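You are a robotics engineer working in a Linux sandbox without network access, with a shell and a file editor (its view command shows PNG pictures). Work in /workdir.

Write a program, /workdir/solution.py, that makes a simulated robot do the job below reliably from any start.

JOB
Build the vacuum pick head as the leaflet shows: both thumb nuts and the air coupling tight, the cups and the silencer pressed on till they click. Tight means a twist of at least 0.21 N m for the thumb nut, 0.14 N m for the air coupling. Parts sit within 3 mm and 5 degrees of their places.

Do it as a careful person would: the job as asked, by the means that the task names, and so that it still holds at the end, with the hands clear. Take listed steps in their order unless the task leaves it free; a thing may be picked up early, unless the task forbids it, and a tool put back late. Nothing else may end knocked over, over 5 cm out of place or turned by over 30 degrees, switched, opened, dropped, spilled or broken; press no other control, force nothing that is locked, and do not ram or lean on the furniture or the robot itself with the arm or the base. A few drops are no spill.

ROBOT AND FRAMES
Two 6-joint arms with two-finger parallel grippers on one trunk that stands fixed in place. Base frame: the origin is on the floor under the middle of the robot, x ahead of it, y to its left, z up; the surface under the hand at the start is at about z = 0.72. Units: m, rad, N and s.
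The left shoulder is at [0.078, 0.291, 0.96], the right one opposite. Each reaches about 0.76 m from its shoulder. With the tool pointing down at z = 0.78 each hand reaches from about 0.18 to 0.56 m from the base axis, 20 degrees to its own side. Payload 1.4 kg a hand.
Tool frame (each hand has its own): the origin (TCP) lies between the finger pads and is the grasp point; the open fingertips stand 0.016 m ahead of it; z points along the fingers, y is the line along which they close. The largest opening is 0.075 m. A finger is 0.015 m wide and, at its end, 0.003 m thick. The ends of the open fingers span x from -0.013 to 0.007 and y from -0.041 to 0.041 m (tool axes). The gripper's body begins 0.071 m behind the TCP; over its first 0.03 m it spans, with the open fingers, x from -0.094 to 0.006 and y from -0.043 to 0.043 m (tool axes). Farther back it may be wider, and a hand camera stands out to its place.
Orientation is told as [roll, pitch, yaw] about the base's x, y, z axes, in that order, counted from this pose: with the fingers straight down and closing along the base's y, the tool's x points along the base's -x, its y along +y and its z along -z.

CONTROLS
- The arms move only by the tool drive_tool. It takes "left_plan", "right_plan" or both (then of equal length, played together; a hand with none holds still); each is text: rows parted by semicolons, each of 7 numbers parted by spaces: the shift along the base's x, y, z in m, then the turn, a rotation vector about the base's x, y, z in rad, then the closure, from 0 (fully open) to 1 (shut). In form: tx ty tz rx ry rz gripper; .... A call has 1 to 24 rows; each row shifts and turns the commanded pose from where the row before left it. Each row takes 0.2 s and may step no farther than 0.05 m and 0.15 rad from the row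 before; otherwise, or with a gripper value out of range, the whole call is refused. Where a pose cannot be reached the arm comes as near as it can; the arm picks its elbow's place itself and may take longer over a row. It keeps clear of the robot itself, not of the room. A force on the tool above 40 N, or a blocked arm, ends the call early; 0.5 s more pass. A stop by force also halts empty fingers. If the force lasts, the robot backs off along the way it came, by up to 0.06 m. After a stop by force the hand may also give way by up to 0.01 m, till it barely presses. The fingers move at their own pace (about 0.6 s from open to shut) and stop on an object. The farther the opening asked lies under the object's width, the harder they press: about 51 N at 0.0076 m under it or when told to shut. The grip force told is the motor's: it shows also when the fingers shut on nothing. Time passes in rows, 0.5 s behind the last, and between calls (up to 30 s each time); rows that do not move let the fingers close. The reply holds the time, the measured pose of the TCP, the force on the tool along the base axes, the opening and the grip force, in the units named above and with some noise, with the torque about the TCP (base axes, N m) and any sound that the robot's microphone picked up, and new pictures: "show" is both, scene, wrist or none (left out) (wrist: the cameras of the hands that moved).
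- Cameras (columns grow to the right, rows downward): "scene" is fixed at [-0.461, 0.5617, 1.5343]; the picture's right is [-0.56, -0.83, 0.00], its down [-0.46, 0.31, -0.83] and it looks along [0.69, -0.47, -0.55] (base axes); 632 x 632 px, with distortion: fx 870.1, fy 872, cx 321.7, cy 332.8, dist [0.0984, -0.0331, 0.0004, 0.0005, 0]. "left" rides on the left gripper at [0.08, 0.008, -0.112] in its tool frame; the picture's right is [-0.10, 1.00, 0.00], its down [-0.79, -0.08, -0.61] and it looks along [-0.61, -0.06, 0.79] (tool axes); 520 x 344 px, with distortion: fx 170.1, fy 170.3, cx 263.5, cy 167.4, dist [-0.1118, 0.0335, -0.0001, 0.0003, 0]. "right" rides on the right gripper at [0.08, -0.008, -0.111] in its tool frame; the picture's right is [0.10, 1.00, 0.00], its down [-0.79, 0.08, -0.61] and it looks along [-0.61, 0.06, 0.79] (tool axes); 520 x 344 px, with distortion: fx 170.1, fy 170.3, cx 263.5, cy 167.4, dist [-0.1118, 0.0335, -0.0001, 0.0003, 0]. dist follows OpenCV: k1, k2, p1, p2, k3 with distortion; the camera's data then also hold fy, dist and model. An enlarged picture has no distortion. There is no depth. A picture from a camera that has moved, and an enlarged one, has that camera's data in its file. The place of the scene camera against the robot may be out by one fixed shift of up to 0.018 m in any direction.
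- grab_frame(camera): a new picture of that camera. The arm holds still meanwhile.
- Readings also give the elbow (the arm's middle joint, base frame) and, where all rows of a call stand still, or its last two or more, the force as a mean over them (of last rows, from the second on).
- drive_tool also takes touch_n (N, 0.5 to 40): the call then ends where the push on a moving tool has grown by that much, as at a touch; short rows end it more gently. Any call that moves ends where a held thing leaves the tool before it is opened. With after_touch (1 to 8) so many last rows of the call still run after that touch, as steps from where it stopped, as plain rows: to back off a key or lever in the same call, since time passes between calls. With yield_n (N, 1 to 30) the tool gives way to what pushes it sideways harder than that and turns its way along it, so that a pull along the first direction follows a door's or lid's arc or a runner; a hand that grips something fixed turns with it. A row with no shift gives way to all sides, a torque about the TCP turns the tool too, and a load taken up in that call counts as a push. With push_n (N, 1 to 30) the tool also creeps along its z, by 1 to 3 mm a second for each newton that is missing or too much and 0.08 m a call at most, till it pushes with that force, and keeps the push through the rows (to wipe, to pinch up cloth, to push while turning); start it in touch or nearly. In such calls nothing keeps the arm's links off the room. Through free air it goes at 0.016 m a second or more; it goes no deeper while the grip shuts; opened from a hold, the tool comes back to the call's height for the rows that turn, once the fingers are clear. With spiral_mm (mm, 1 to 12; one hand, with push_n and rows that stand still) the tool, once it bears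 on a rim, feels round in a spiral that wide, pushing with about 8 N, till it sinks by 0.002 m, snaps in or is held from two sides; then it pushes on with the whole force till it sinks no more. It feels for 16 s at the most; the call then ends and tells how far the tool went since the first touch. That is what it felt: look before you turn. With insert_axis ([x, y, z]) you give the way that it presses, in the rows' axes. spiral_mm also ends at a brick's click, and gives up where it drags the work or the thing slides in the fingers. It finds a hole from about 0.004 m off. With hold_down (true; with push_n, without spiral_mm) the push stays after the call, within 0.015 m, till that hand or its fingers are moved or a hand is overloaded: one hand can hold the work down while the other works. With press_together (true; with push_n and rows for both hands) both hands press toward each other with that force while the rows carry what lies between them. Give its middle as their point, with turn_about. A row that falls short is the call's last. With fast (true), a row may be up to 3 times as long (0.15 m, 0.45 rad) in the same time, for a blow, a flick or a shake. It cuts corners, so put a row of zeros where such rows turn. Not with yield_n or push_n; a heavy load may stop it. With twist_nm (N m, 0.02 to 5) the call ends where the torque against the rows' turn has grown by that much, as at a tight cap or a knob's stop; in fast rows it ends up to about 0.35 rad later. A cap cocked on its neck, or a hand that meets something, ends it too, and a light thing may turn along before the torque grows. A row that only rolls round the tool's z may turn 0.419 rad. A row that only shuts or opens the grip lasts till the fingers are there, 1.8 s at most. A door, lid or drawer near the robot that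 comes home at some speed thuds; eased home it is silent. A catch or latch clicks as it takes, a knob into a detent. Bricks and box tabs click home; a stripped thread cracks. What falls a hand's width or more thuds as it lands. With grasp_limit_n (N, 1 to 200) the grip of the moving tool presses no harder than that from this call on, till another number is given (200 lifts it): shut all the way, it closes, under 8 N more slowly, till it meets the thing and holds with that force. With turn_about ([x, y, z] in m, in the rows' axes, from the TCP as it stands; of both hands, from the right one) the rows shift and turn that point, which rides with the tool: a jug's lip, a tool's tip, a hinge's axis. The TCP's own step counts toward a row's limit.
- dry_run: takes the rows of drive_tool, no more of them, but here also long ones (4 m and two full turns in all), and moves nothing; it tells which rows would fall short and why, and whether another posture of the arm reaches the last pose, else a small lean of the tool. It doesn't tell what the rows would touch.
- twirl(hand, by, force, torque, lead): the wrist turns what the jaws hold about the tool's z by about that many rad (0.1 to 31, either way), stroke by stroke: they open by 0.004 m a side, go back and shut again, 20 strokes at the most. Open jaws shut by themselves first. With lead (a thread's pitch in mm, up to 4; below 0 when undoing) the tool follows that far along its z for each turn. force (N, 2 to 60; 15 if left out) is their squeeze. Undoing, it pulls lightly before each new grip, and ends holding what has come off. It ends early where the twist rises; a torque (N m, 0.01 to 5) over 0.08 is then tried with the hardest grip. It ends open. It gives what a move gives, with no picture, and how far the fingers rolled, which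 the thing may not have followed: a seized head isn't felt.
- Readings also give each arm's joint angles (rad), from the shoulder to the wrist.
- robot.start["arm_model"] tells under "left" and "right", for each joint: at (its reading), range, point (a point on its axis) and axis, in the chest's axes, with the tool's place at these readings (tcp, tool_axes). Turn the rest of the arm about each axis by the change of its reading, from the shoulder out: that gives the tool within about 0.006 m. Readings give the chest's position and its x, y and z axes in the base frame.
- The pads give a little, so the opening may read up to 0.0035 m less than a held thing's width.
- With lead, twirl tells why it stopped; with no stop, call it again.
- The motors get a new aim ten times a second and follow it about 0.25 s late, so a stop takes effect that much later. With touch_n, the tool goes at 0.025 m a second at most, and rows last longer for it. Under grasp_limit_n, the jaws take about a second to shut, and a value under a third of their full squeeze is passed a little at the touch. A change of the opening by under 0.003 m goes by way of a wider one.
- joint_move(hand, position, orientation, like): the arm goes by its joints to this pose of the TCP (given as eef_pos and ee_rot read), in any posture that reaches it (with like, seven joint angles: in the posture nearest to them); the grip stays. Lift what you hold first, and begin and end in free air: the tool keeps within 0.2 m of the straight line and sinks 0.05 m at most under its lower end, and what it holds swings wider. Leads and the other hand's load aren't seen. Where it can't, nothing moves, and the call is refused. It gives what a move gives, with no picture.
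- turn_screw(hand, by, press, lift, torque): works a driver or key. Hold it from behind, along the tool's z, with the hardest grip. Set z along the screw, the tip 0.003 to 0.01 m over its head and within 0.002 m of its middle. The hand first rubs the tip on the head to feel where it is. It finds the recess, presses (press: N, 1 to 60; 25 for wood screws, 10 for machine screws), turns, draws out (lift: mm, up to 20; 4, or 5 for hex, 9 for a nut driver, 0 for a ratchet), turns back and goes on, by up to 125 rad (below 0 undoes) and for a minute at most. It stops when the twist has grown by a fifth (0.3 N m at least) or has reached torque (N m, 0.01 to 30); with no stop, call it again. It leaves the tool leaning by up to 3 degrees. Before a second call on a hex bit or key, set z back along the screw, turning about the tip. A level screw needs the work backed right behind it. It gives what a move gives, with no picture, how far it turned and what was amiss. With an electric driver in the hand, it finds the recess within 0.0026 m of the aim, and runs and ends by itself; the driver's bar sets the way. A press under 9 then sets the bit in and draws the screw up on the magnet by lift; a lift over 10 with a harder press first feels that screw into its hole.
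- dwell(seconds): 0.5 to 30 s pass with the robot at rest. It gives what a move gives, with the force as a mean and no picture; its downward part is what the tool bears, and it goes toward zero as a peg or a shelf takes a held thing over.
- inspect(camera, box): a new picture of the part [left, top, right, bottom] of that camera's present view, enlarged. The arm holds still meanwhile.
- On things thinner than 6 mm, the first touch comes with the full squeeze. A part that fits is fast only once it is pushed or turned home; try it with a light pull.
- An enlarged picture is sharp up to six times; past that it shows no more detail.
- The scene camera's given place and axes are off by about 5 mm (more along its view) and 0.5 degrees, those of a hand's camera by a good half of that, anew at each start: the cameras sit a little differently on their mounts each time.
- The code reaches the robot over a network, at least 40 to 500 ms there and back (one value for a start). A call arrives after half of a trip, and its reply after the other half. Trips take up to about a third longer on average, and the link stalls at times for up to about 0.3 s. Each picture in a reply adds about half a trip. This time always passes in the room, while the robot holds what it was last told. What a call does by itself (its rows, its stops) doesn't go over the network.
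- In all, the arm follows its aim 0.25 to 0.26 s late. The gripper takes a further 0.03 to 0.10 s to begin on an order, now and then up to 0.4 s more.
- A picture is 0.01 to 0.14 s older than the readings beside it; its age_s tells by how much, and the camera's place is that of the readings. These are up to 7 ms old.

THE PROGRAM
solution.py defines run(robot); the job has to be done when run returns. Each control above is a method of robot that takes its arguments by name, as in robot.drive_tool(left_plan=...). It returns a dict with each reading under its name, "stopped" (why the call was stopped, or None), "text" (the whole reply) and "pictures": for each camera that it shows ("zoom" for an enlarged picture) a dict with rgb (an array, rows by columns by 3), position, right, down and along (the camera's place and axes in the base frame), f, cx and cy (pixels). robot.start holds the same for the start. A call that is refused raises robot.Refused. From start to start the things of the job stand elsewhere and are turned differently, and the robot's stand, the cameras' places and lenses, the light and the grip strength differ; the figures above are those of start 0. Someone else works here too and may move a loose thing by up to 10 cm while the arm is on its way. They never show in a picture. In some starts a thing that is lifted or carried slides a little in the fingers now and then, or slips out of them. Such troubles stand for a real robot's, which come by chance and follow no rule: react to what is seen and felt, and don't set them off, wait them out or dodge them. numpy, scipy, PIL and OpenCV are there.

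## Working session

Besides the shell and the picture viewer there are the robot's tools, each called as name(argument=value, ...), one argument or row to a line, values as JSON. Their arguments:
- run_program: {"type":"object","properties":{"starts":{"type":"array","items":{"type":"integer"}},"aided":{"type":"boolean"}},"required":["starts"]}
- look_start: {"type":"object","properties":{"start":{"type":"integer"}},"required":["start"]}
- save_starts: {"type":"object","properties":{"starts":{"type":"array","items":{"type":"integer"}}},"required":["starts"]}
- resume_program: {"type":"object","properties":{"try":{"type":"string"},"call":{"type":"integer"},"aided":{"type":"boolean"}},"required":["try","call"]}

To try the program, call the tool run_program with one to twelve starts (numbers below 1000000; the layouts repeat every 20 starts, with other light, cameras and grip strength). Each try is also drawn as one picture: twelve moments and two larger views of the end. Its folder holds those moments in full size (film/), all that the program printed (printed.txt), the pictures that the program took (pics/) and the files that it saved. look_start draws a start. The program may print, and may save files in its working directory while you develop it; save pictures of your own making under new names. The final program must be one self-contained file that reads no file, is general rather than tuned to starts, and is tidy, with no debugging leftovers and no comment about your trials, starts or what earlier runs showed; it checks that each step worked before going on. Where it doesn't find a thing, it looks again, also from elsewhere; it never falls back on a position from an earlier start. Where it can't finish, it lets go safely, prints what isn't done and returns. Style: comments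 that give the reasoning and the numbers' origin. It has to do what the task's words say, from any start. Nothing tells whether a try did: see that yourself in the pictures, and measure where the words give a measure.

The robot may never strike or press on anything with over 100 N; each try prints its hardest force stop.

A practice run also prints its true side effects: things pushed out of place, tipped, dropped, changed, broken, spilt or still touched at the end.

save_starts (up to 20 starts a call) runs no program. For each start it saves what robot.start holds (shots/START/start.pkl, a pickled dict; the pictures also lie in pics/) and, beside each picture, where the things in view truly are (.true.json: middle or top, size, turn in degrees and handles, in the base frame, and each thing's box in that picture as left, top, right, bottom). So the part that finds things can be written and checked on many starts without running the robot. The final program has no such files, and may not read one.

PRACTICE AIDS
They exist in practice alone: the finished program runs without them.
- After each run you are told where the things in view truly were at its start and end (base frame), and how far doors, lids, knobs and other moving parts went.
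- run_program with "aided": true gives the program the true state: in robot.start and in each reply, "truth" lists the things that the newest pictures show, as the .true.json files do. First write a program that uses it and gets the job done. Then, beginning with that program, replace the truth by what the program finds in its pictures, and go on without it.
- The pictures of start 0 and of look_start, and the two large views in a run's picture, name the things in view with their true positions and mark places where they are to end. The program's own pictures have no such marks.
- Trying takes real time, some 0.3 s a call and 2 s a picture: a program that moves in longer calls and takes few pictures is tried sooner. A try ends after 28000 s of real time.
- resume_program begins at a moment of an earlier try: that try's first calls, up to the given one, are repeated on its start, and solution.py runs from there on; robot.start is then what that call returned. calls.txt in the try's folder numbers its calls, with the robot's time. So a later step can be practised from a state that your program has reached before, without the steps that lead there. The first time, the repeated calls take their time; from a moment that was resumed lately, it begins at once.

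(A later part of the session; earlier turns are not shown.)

View /workdir/view/o.jpg

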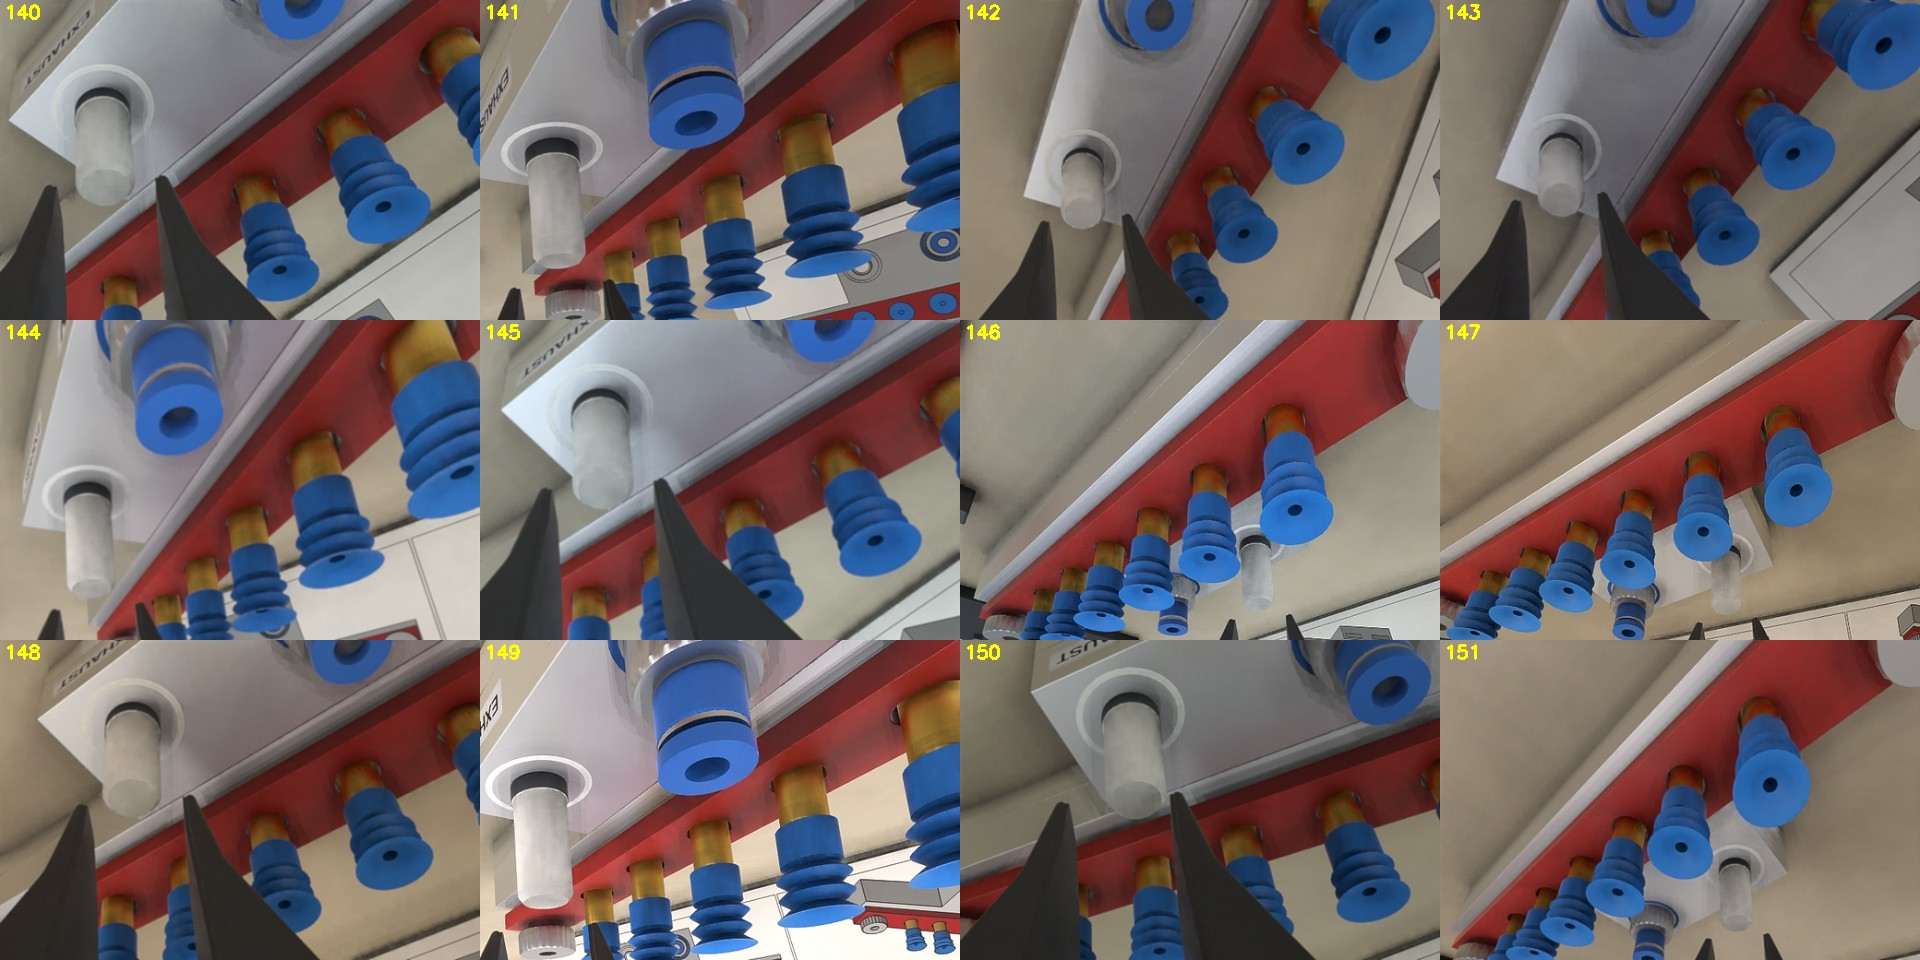

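```bash
cd /workdir && sed -n 520,1000p solution.py
```

```text
    def sample(self, channel, pixels):
        """A channel's values at pixels; not a number outside the picture."""
        channel = np.broadcast_to(channel, pixels.shape[:-1])
        return map_coordinates(self.channels, [channel, pixels[..., 1], pixels[..., 0]], order=1, cval=np.nan)


def edge_points(points, tangents, outward, channel, rise):
    """Rows that describe edges: rise is 1 where the channel rises outward, -1 where it falls, else 0."""
    count = len(points)
    return np.c_[points, np.broadcast_to(tangents, (count, 3)), np.broadcast_to(outward, (count, 3)),
                 np.broadcast_to(channel, count), np.broadcast_to(rise, count)]


NO_EDGES = np.zeros((0, 11))


def circle_edges(centre, radius, channel, rise, count=24):
    """A level circle, given in mm."""
    angles = np.arange(count) * 2 * math.pi / count
    outward = np.c_[np.cos(angles), np.sin(angles), np.zeros(count)]
    return edge_points((centre + radius * outward) * MM, np.cross(UP, outward), outward, channel, rise)


def line_edges(first, last, outward, channel, rise, pitch=3):
    """A straight edge, given in mm."""
    first, last = np.array(first, float), np.array(last, float)
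    count = max(1, int(norm(last - first) / pitch))
    share = (np.arange(count)[:, None] + 0.5) / count
    return edge_points((first + share * (last - first)) * MM, unit(last - first), outward, channel, rise)


def moved_edges(frame, edges):
    axes = frame[:3, :3].T
    return np.c_[carry(frame, edges[:, :3]), edges[:, 3:6] @ axes, edges[:, 6:9] @ axes, edges[:, 9:]]


def above(edges, height):
    return edges[edges[:, 2] > height]


def flattened(edges, eye):
    """The edges, moved along the lines of sight into the plane z = 0."""
    drop = lambda points: eye + (points - eye) * eye[2] / (eye[2] - points[:, 2:])
    points = drop(edges[:, :3])
    along = unit(drop(edges[:, :3] + 1e-4 * edges[:, 3:6]) - points)
    across = np.cross(along, UP)
    across *= np.sign((across * (drop(edges[:, :3] + 1e-4 * edges[:, 6:9]) - points)).sum(axis=1, keepdims=True))
    return np.c_[points, along, across, edges[:, 9:]]


def unmasked(shot, frame, edges, mask):
    """The edges that lie in the picture and are not hidden."""
    pixels = shot.pixels(carry(frame, edges[:, :3]))
    return edges[map_coordinates(mask, pixels[:, ::-1].T, order=0, cval=1) == 0]


def edge_normals(shot, frame, edges):
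    """The edges' pixels, and their outward normals in the picture."""
    seen = moved_edges(frame, edges)
    pixels = shot.pixels(seen[:, :3])
    along = unit(shot.pixels(seen[:, :3] + 1e-4 * seen[:, 3:6]) - pixels)
    normals = np.c_[along[:, 1], -along[:, 0]]
    outward = shot.pixels(seen[:, :3] + 1e-4 * seen[:, 6:9]) - pixels
    return pixels, normals * np.where((outward * normals).sum(axis=1) < 0, -1, 1)[:, None]


def nearest_steps(shot, edges, pixels, normals, reach):
    """Along each normal, the offset of the best step within reach, and whether there is one."""
    offsets = np.arange(-reach - 1.5, reach + 1.6, 0.5)
    values = shot.sample(edges[:, 9:10], pixels[:, None] + offsets[:, None] * normals[:, None])
    slopes = np.nan_to_num(values[:, 2:] - values[:, :-2])
    slopes = np.where(edges[:, 10:] == 0, np.abs(slopes), slopes * edges[:, 10:])
    before, here, after = slopes[:, :-2], slopes[:, 1:-1], slopes[:, 2:]
    offsets = offsets[2:-2]
    peaks = np.where((here >= before) & (here >= after), here, 0)
    best = np.arange(len(edges)), (peaks / (1 + (offsets / reach) ** 2)).argmax(axis=1)
    between = 0.25 * (before[best] - after[best]) / np.minimum(before[best] - 2 * here[best] + after[best], -1e-6)
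    return offsets[best[1]] + np.clip(between, -0.5, 0.5), peaks[best] > 0.012  # the grain stays below that


class Fit:
    """The pose (in the camera's frame) at which a model's edges lie on the picture's.

    model(frame) gives the edges that show at that pose. The search along the edges' normals
    narrows through the reaches (pixels), and the guess with its covariance counts as a prior.
    """

    def __init__(self, shot, guess, cov, model, reaches, start=None):
        self.frame = guess if start is None else start
        self.edges, self.information, self.hits, self.share, self.least_share = NO_EDGES, np.zeros((6, 6)), 0, 0.0, 0.0
        prior = inv(cov)
        for reach in reaches:
            edges = model(self.frame)
            if len(edges) < 8:
                return
            pixels, normals = edge_normals(shot, self.frame, edges)
            offsets, found = nearest_steps(shot, edges, pixels, normals, reach)
            targets = pixels + normals * offsets[:, None]
            for _ in range(3):
                points = carry(self.frame, edges[:, :3])
                pixels = shot.pixels(points)
                misses = ((targets - pixels) * normals).sum(axis=1)
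                by_shift = np.c_[normals * shot.focal, -((pixels - shot.centre) * normals).sum(axis=1)]
                by_shift = by_shift / np.maximum(points[:, 2:], 0.01) @ self.frame[:3, :3]
                jacobian = np.c_[by_shift, np.cross(edges[:, :3], by_shift)]
                weights = found / (1 + (2.5 * misses / reach) ** 2) ** 2
                information = jacobian.T @ (jacobian * weights[:, None])
                pull = jacobian.T @ (weights * misses) - prior @ step_between(guess, self.frame)
                self.frame = nudge(self.frame, np.linalg.solve(information + prior, pull))
        self.edges, self.good = edges, found & (np.abs(misses) < 1.2)
        self.information, self.hits, self.share = information, int(self.good.sum()), self.good.mean()
        self.cov = inv(information + prior)
        # Straight edges are found along anything straight, so the share in the worst direction tells more.
        kept = normals[self.good]
        self.least_share = np.linalg.eigvals(inv(normals.T @ normals + np.eye(2)) @ kept.T @ kept).real.min()


def search_plane(shot, plane, edges, span, yaws, cell):
    """The level pose, near that of the plane, where a flat model's edges agree best with the picture.

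    The picture is redrawn as seen from straight above, so that a shift is a plain correlation.
    Returns the mean agreement (up to 1) and the pose in the camera's frame.
    """
    half = int(norm(edges[:, :2], axis=1).max() / cell) + 2
    grid = np.arange(-half - int(span / cell), half + int(span / cell) + 1) * cell
    x, y = np.meshgrid(grid, grid)
    source = shot.pixels(carry(plane, np.stack([x, y, 0 * x], axis=-1))).astype(np.float32)
    redraw = lambda image: cv2.remap(image, source, None, cv2.INTER_LINEAR)
    valid = cv2.erode(redraw(1 - shot.mask), np.ones((5, 5)))
    slopes = {}
    for channel in np.unique(edges[:, 9]).astype(int):
        above = cv2.GaussianBlur(redraw(shot.channels[channel]), (0, 0), 1.3)
        slope = np.dstack([cv2.Sobel(above, -1, 1, 0), cv2.Sobel(above, -1, 0, 1)]) / 8
        strong = 0.04 if channel == LIGHT else 0.02  # slopes beyond this count all the same
        slopes[channel] = slope * (valid / (norm(slope, axis=2) + strong))[..., None]
    best = -1, None
    for yaw in yaws:
        turned = moved_edges(flat_pose(0, 0, 0, yaw), edges)
        columns, rows = (turned[:, :2] / cell).round().astype(int).T + half
        agreement = 0
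        for channel, slope in slopes.items():
            template = np.zeros((2 * half + 1, 2 * half + 1, 2), np.float32)
            np.add.at(template, (rows, columns), turned[:, 6:8] * turned[:, 10:] * (turned[:, 9:10] == channel))
            agreement += cv2.matchTemplate(slope.astype(np.float32), template, cv2.TM_CCORR)
        _, value, _, (column, row) = cv2.minMaxLoc(agreement)
        if value / len(edges) > best[0]:
            best = value / len(edges), plane @ flat_pose(grid[column + half], grid[row + half], 0, yaw)
    return best


# ---------------------------------------------------------------- the things, measured in pictures (mm)

class Turned:
    """A turned part. Its frame stands in the middle of its lower end, with z along its axis.

    profile: (z, radius, channel) from the bottom up; the channel belongs to the stretch below.
    rings: (z, radius, channel, rise) of circles on its faces; bands: the same on its wall, with the rise upward.
    paint: (z, radius, colour) of spots on the side that faces the eye; the first has its main colour.
    The fingers take it within grip_span when it stands, and at one of the waists, best the first, when it lies.
    Let go at a tilt of up to sway (degrees, two thirds of the angle at which it would topple), it rights itself.
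    """

    def __init__(self, name, profile, rings, paint, grip_radius, grip_span, waists, sway=0, bands=()):
        self.name, self.paint = name, paint
        self.heights, self.radii = np.array([row[:2] for row in profile], float).T * MM
        self.channels = [row[2] for row in profile]
        self.length, self.radius = self.heights[-1], self.radii.max()
        self.grip_radius, self.grip_span, self.waists = grip_radius * MM, np.array(grip_span) * MM, np.array(waists) * MM
        self.waist, self.sway = self.waists[0], sway * DEG
        circles = [circle_edges((0, 0, z), r, *look, count=int(8 + 5 * r)) for z, r, *look in [*rings, *bands]]
        for band in circles[len(rings):]:
            band[:, 6:9] = UP
        self.rings = np.vstack([NO_EDGES] + circles)
        angles = np.arange(12) * math.pi / 6
        self.hull = np.array([(r * math.cos(a), r * math.sin(a), z)
                              for z, r in zip(self.heights, self.radii) for a in angles])

    def blocked(self, points, eye, both_ways):
        """Whether the lines of sight through these points pass through the part."""
        lengths = np.arange(-40 if both_ways else 1, 40, 0.7) * MM
        line = points[:, None] + lengths[:, None] * unit(eye - points)[:, None]
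        room = np.interp(line[..., 2], self.heights, self.radii, left=0, right=0)
        return (np.hypot(line[..., 0], line[..., 1]) < room - 0.15 * MM).any(axis=1)

    def edges(self, eye):
        """The outline and the rings, as seen from a point of the part's own frame."""
        corners = np.c_[np.r_[0, self.radii, 0], np.r_[self.heights[0], self.heights, self.length]]
        runs = np.diff(corners, axis=0)
        faces = unit(np.c_[runs[:, 1], -runs[:, 0]])  # outward normals, as (radial, axial)
        channels = self.channels + self.channels[-1:]
        rows = []
        for i, ((radial, axial), run) in enumerate(zip(faces, runs)):
            # A face turns away from the eye along two lines.
            if radial > 0.05:
                count = max(1, int(norm(run) / MM))
                r, z = (corners[i] + run * (np.arange(count)[:, None] + 0.5) / count).T
                cosine = (r - axial * (eye[2] - z) / radial) / max(norm(eye[:2]), 1e-6)
                r, z, cosine = (v[np.abs(cosine) < 1] for v in (r, z, cosine))
                for side in (-1, 1):
                    angles = heading(eye) + side * np.arccos(cosine)
                    out = np.c_[np.cos(angles), np.sin(angles), 0 * angles]
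                    rows.append((out * r[:, None] + UP * z[:, None], out * radial + UP * axial, channels[i]))
            # A rim is an outline where just one of its two faces is seen.
            if i and runs[i - 1, 0] * run[1] > runs[i - 1, 1] * run[0]:
                r, z = corners[i]
                angles = np.arange(0, 2 * math.pi, MM / r)
                out = np.c_[np.cos(angles), np.sin(angles), 0 * angles]
                points = out * r + UP * z
                below, above = (out * a + UP * b for a, b in faces[i - 1:i + 1])
                facing = [((eye - points) * normal).sum(axis=1, keepdims=True) for normal in (below, above)]
                rim = (facing[0] * facing[1] < 0)[:, 0]
                outward = unit(below * np.abs(facing[1]) + above * np.abs(facing[0]))
                rows.append((points[rim], outward[rim], channels[i if radial > 0.05 else i - 1]))
        outline = np.vstack([NO_EDGES] + [
            edge_points(points, unit(np.cross(outward, eye - points)), outward, channel, 0 if channel == LIGHT else -1)
            for points, outward, channel in rows if channel is not None])
        return np.vstack([outline[~self.blocked(outline[:, :3], eye, True)],
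                          self.rings[~self.blocked(self.rings[:, :3], eye, False)]])


class Knurled(Turned):
    """From above only its top face gives sharp edges, as the knurl mirrors what stands round it."""

    def edges(self, eye):
        edges = super().edges(eye)
        return above(edges, self.length - 0.1 * MM) if eye[2] > 0.25 * norm(eye) else edges


STEM = Turned("stem", [(0, 4.4, BRASS), (1.5, 5.9, BRASS), (4.5, 5.9, BRASS), (12, 5.9, None), (20, 5.9, BRASS),
                       (20, 9, BRASS), (24, 9, BRASS), (24, 5.8, BRASS), (44.6, 5.8, BRASS), (46, 4.3, BRASS),
                       (46, 3.3, BRASS), (50, 3.3, BRASS), (50, 3.65, BRASS), (52.7, 3.65, BRASS), (54, 2.5, BRASS)],
              [(54, 1.5, LIGHT, 1)],
              [(32, 5.8, BRASS), (17, 5.9, BRASS), (23, 9, BRASS), (41, 5.8, BRASS), (51, 3, BRASS)],
              grip_radius=5.5, grip_span=(26.5, 45), waists=(36, 41, 9))
CUP = Turned("cup", [(0, 7.4, BLUE), (10, 7.4, BLUE), (11, 6.2, BLUE), (13.5, 8.8, BLUE), (16, 6.2, BLUE),
                     (18.5, 8.8, BLUE), (21, 6.2, BLUE), (24, 10, BLUE)],
             [(24, 10, BLUE, 0)], [(12, 7.4, BLUE), (3, 7.4, BLUE), (22, 8, BLUE), (23, -8, BLUE)],
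             grip_radius=9, grip_span=(7, 24), waists=(15,), sway=20)
NUT = Knurled("nut", [(0, 9, LIGHT), (5, 9, LIGHT), (5, 14, None), (14.4, 14, LIGHT), (15, 13.2, None)],
              [(15, 4.4, LIGHT, 0), (15, 13.2, LIGHT, 0), (0, 5, LIGHT, 0), (0, 8.9, LIGHT, 0), (5, 13.7, LIGHT, 0)],
              [(15, 9, METAL), (15, -9, METAL)], grip_radius=14, grip_span=(4, 14), waists=(9.5,), sway=30)
COUPLING = Turned("coupling", [(0, 6, None), (8, 6, None), (8, 12.8, LIGHT), (21, 12.8, LIGHT), (22, 12, None),
                               (22, 8.6, None), (23, 8.6, None), (33.5, 8.6, BLUE), (34.5, 8.6, None), (34.5, 6, None),
                               (36.2, 6, None), (36.2, 9, BLUE), (40, 9, BLUE)],
                  [(40, 4, BLUE, 0)], [(33, 8.6, BLUE), (26, 8.6, BLUE), (40, -7, BLUE), (22, 11, METAL)],
                  grip_radius=13, grip_span=(11.5, 21), waists=(34, 15), sway=10)
SILENCER = Turned("silencer", [(0, 3.05, LIGHT), (1, 3.95, LIGHT), (12, 3.95, LIGHT), (12, 8.5, LIGHT), (16.2, 8.5, LIGHT),
                               (16.2, 8, None), (46, 8, LIGHT), (48, 6.5, LIGHT)],
                  [(48, 6.5, LIGHT, 0)], [(33, 8, METAL), (21, 8, METAL), (44, 8, METAL), (47, -5, METAL), (14, 8.5, DARK)],
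                  grip_radius=8, grip_span=(24, 46), waists=(36, 28, 42), bands=[(16.22, 8, LIGHT, 1)])
# On its head the coupling hides most of its blue under its hexagon, so it is looked for as another shape.
UPENDED_COUPLING = Turned("coupling", [(0, 9, None), (18, 9, None), (18, 12.8, None), (32, 12.8, None), (32, 6, None), (40, 6, None)],
                          [], [(32, 9, METAL), (32, -9, METAL), (39, 3, METAL), (2, 9, BLUE)],
                          grip_radius=13, grip_span=(18, 32), waists=(25,))

TIGHT = {NUT: 0.21, COUPLING: 0.14}  # N m, from the job
CLICKING = CUP, SILENCER
PITCH = 1.25 * MM  # of both threads

# The manifold's frame lies in the middle of its bar's top face, x along the bar, the block at -y.
MANIFOLD_HEIGHT = 34 * MM
HOLES = [-80, -48, -16, 16, 48, 80]
STUDS = [-126, 126]
AIR_IN, EXHAUST = (-32, -52), (32, -52)
MANIFOLD_OUTLINE = [(142, 20), (-142, 20), (-142, -20), (-54, -20), (-54, -72), (54, -72), (54, -20), (142, -20)]


def outline_edges(corners, channel, rise):
    corners = [np.r_[corner, 0.0] for corner in corners]
    return np.vstack([line_edges(a, b, np.cross(unit(b - a), UP), channel, rise)
                      for a, b in zip(corners, corners[1:] + corners[:1])])


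MANIFOLD_EDGES = np.vstack([circle_edges((x, 0, 0), 6.4, LIGHT, 1) for x in HOLES] + [
    circle_edges((*AIR_IN, 0), 6.4, LIGHT, 1), circle_edges((*EXHAUST, 0), 4.43, LIGHT, 1, 18),
    circle_edges((*AIR_IN, 0.2), 16.05, BLUE, -1, 32), circle_edges((*AIR_IN, 0.2), 13.86, BLUE, 1, 32),
    outline_edges(MANIFOLD_OUTLINE, METAL, -1)])

STUD = Turned("stud", [(0, 8, None), (4, 8, None), (4, 4, None), (24, 4, None)], [], [],
              grip_radius=4, grip_span=(13.5, 24), waists=(19,))


class Keeper:
    """The red plate. Its frame lies in the middle of its lower face, x along it."""

    name = "keeper"
    half_size = np.array([141, 15]) * MM
    length, radius = 8 * MM, 15 * MM  # its height and half its width
    grip_radius, waist, waists, sway = 15 * MM, 4 * MM, [4 * MM], 0
    outline = np.array([(141, 15), (-141, 15), (-141, -15), (141, -15)])
    hull = np.array([(x, y, z) for x in np.linspace(-141, 141, 13) for y in (-15, 15) for z in (0, 8)]) * MM
    holes = np.vstack([circle_edges((x, 0, 8), 6.9 if x in HOLES else 4.9, RED, 1, 20) for x in HOLES + STUDS])

    def edges(self, eye):
        """The holes and the outline, which runs along the foot of those sides that face the eye."""
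        corners, rows = np.c_[self.outline, np.zeros(4)], [self.holes]
        for a, b in zip(corners, np.roll(corners, -1, axis=0)):
            outward = np.cross(unit(b - a), UP)
            height = UP * (0 if (eye - a * MM) @ outward > 0 else 8)
            rows.append(line_edges(a + height, b + height, outward, RED, -1))
        return np.vstack(rows)


KEEPER = Keeper()

# A finger's outline as its camera sees it: x, the distance outward from the pad, and z of the tool.
FINGER = np.array([(-44, 2.1, -26), (-21, 0.3, -1.5), (-5.3, 0, 15.1), (5.7, 0.1, 15.4), (6.1, 2.7, 15.5),
                   (6, 5.5, 0.4), (5.9, 7.8, -12), (5.8, 18.8, -38.2)])
FINGER_ROOT = np.array([(6, 0, -70), (6, 36, -70), (-90, 0, -70), (-90, 30, -70)])


def finger_points(points, opening, side):
    """Points of one finger in the tool's frame, in mm."""
    return (points + (0, opening / MM / 2, 0)) * (1, side, 1)


def finger_edges(opening):
    rows = []
    for side in (-1, 1):
        corners = finger_points(FINGER, opening, side)
        outward = [(0, -side, 0)] * 3 + [(0, 0, 1)] + [(0, side, 0)] * 3
        rows += [line_edges(a, b, out, LIGHT, 1, pitch=1) for a, b, out in zip(corners, corners[1:], outward)]
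    return np.vstack(rows)


def hand_points(opening):
    """Points over the fingers, the gripper's body and the camera, in the tool's frame."""
    finger = []
    for z in np.r_[np.arange(15.5, -20, -3), np.arange(-24, -72, -8)]:
        thick = np.interp(-z, [-15.5, -0.4, 12, 38, 70], [3, 5.5, 7.8, 18.8, 36])
        far = np.interp(-z, [-15.5, 1.5, 70], [-5.3, -21, -90])
        for x in np.linspace(6, far, 6):
            finger += [(x, 0, z), (x, thick * np.interp(-x, [10, 60], [1, 0.6]), z)]
    fingers = [finger_points(np.array(finger), opening, side) for side in (-1, 1)]
    body = [(x, y, -71) for x in np.linspace(-94, 6, 6) for y in np.linspace(-50, 50, 6)]
    camera = [(x, y, z) for x, z in ((68, -118), (90, -102), (108, -124)) for y in (-24, -8, 8, 24)]
    return np.vstack(fingers + [body, camera]) * MM


# ---------------------------------------------------------------- looking

class Thing:
    """A part with its frame: in the room if loose, on the manifold if fitted, on the tool if held."""

    def __init__(self, shape, frame):
        self.shape, self.frame = shape, frame
        # Until it is seen from near, a loose part is known to some millimetres, and rests on its floor.
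        if shape is KEEPER:
            self.doubt = spread((4, 4, 1.5), (1, 1, 2))
        elif self.lies:
            self.doubt = spread_about(frame, flat_pose(*self.waist, heading(frame[:3, 2])), (5, 5, 3), (0.1, 8, 8))
        else:
            self.doubt = spread((5, 5, 1), (0.5, 0.5, 0.1))
        self.examined = False

    @property
    def stands(self):
        return self.frame[2, 2] > 0.9

    @property
    def lies(self):
        """Whether it stands neither on its foot nor on its head."""
        return abs(self.frame[2, 2]) <= 0.9

    @property
    def waist(self):
        return carry(self.frame, UP * self.shape.waist)

    @property
    def hull(self):
        return carry(self.frame, self.shape.hull)

    @property
    def middle(self):
        return self.hull.mean(axis=0)

    def yaws(self):
        """The two yaws of the tool at which the fingers close across it; none if any yaw will do."""
        yaw = heading(-self.frame[:3, 0 if self.shape is KEEPER else 2])
        return [yaw, yaw + math.pi] if self.shape is KEEPER or self.lies else []

    def upended(self):
        """Its frame if its ends changed places."""
        return self.frame @ pose(UP * self.shape.length, DOWN)

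    def suited(self, yaw):
        """Of the yaws that suit it, the nearest to this one."""
        return min(self.yaws() or [yaw], key=lambda other: abs(wrap(other - yaw)))


class Hand(Arm):
    """An arm with its camera."""

    def __init__(self, robot, side, belief):
        super().__init__(robot, side, belief)
        self.wide_view = robot.start["pictures"][side]
        self.eye = inv(self.linkage.forward(self.joints)[0]) @ camera_pose(self.wide_view)
        self.tint = None  # the table's colour, as this camera shows it
        self.held = None

    def box_round(self, points, smallest):
        """The part of the wide view that holds these points of the tool's frame."""
        whole = np.array(self.wide_view["rgb"].shape[1::-1])
        pixels = np.clip(wide_pixels(self.wide_view, carry(inv(self.eye), points)), 0, whole)
        size = whole * np.clip((np.ptp(pixels, axis=0) / whole).max(), smallest, 1)
        corner = np.clip((pixels.min(axis=0) + pixels.max(axis=0) - size) / 2, 0, whole - size)
        return [int(v) for v in (*corner, *(corner + size))]

    def drive(self, path, opening=None, still=0, **options):
        try:
            return super().drive(path, opening, still, **options)
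        finally:
            self.check_hold()

    def check_hold(self):
        if self.held and self.opening < self.held.shape.grip_radius:
            name, self.held = self.held.shape.name, None
            raise Missing(f"the {name} has slipped out of the {self.side} hand")

    def hold(self, shape, frame):
        """Notes a part's frame on the tool, turned about its own axis so that its y is the closing line."""
        spin = heading(frame[1, :2]) - math.pi / 2
        if shape is KEEPER:
            spin = math.pi * round(spin / math.pi)
        self.held = Thing(shape, frame @ flat_pose(0, 0, 0, spin))

    @property
    def load(self):
        """The held part's frame in the room."""
        return self.pose @ self.held.frame

    def holding(self, frame):
        """The tool's pose that brings the held part to this frame."""
        return frame @ inv(self.held.frame)

    def clear_of_table(self, frame):
        """A frame for the held part, raised as far as the fingertips would reach into the table."""
        return shifted(frame, UP * max(0, TABLE - carry(self.holding(frame), TIPS)[:, 2].min()))

    def sink(self, frame, force=0):
        """Slowly takes the held part toward a frame that it may not get to, and adds that force downward."""
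        joints = self.nearby(self.holding(frame)) + self.lead + self.effort(force, self.load[:3, 3])
        self.drive(self.between(self.command, joints, 2.5 * MM))

    def press(self, force):
        """Presses the held part down with that force, and takes all sideways strain off it."""
        self.drive(self.between(self.command, self.joints + self.effort(force, self.load[:3, 3]), 8 * MM), still=1)

    def picture(self, box):
        """That part of the view, enlarged, with the hand itself masked."""
        self.settle()
        self.check_hold()
        shot = Shot(self.call("inspect", camera=self.side, box=box)["pictures"]["zoom"], self.tint, self.camera)
        for side in (-1, 1):
            for corners in (np.vstack([FINGER[:7], FINGER_ROOT[[0, 2]]]), np.vstack([FINGER[6:], FINGER_ROOT])):
                shot.hide(carry(self.pose, finger_points(corners, self.opening, side) * MM))
        body = [(x, y, z) for x in (-94, 8) for y in (-50, 50) for z in (-130, -64)]
        shot.hide(carry(self.pose, np.array(body) * MM))
        return shot

    def look(self, points, margin=0.0, zoom=6):
        """A picture of these points of the room, enlarged as far as they and the zoom allow."""
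        self.settle()
        points = np.reshape(points, (-1, 1, 3)) + margin * np.vstack([np.eye(3), -np.eye(3)])
        return self.picture(self.box_round(carry(inv(self.pose), points.reshape(-1, 3)), 1 / zoom))

    def face(self, point, swing, tilt, distance):
        """Brings the camera that far from a point, which then shows clear of the fingers. False if out of reach.

        swing turns the view away from the arm's own direction, tilt counts from the vertical.
        """
        yaw = self.bearing(point) + swing * DEG * self.sign
        for slant in np.arange(tilt, 62, 4) * DEG:
            axes = tool_axes(yaw, slant - 15 * DEG)
            target = pose(point + distance * leaning(yaw, slant)[:, 2] - axes @ self.eye[:3, 3], axes)
            if self.slack_at(target) > 0.03:
                self.travel(target, opening=None if self.held else FULL_OPENING)
                return True
        return False
```

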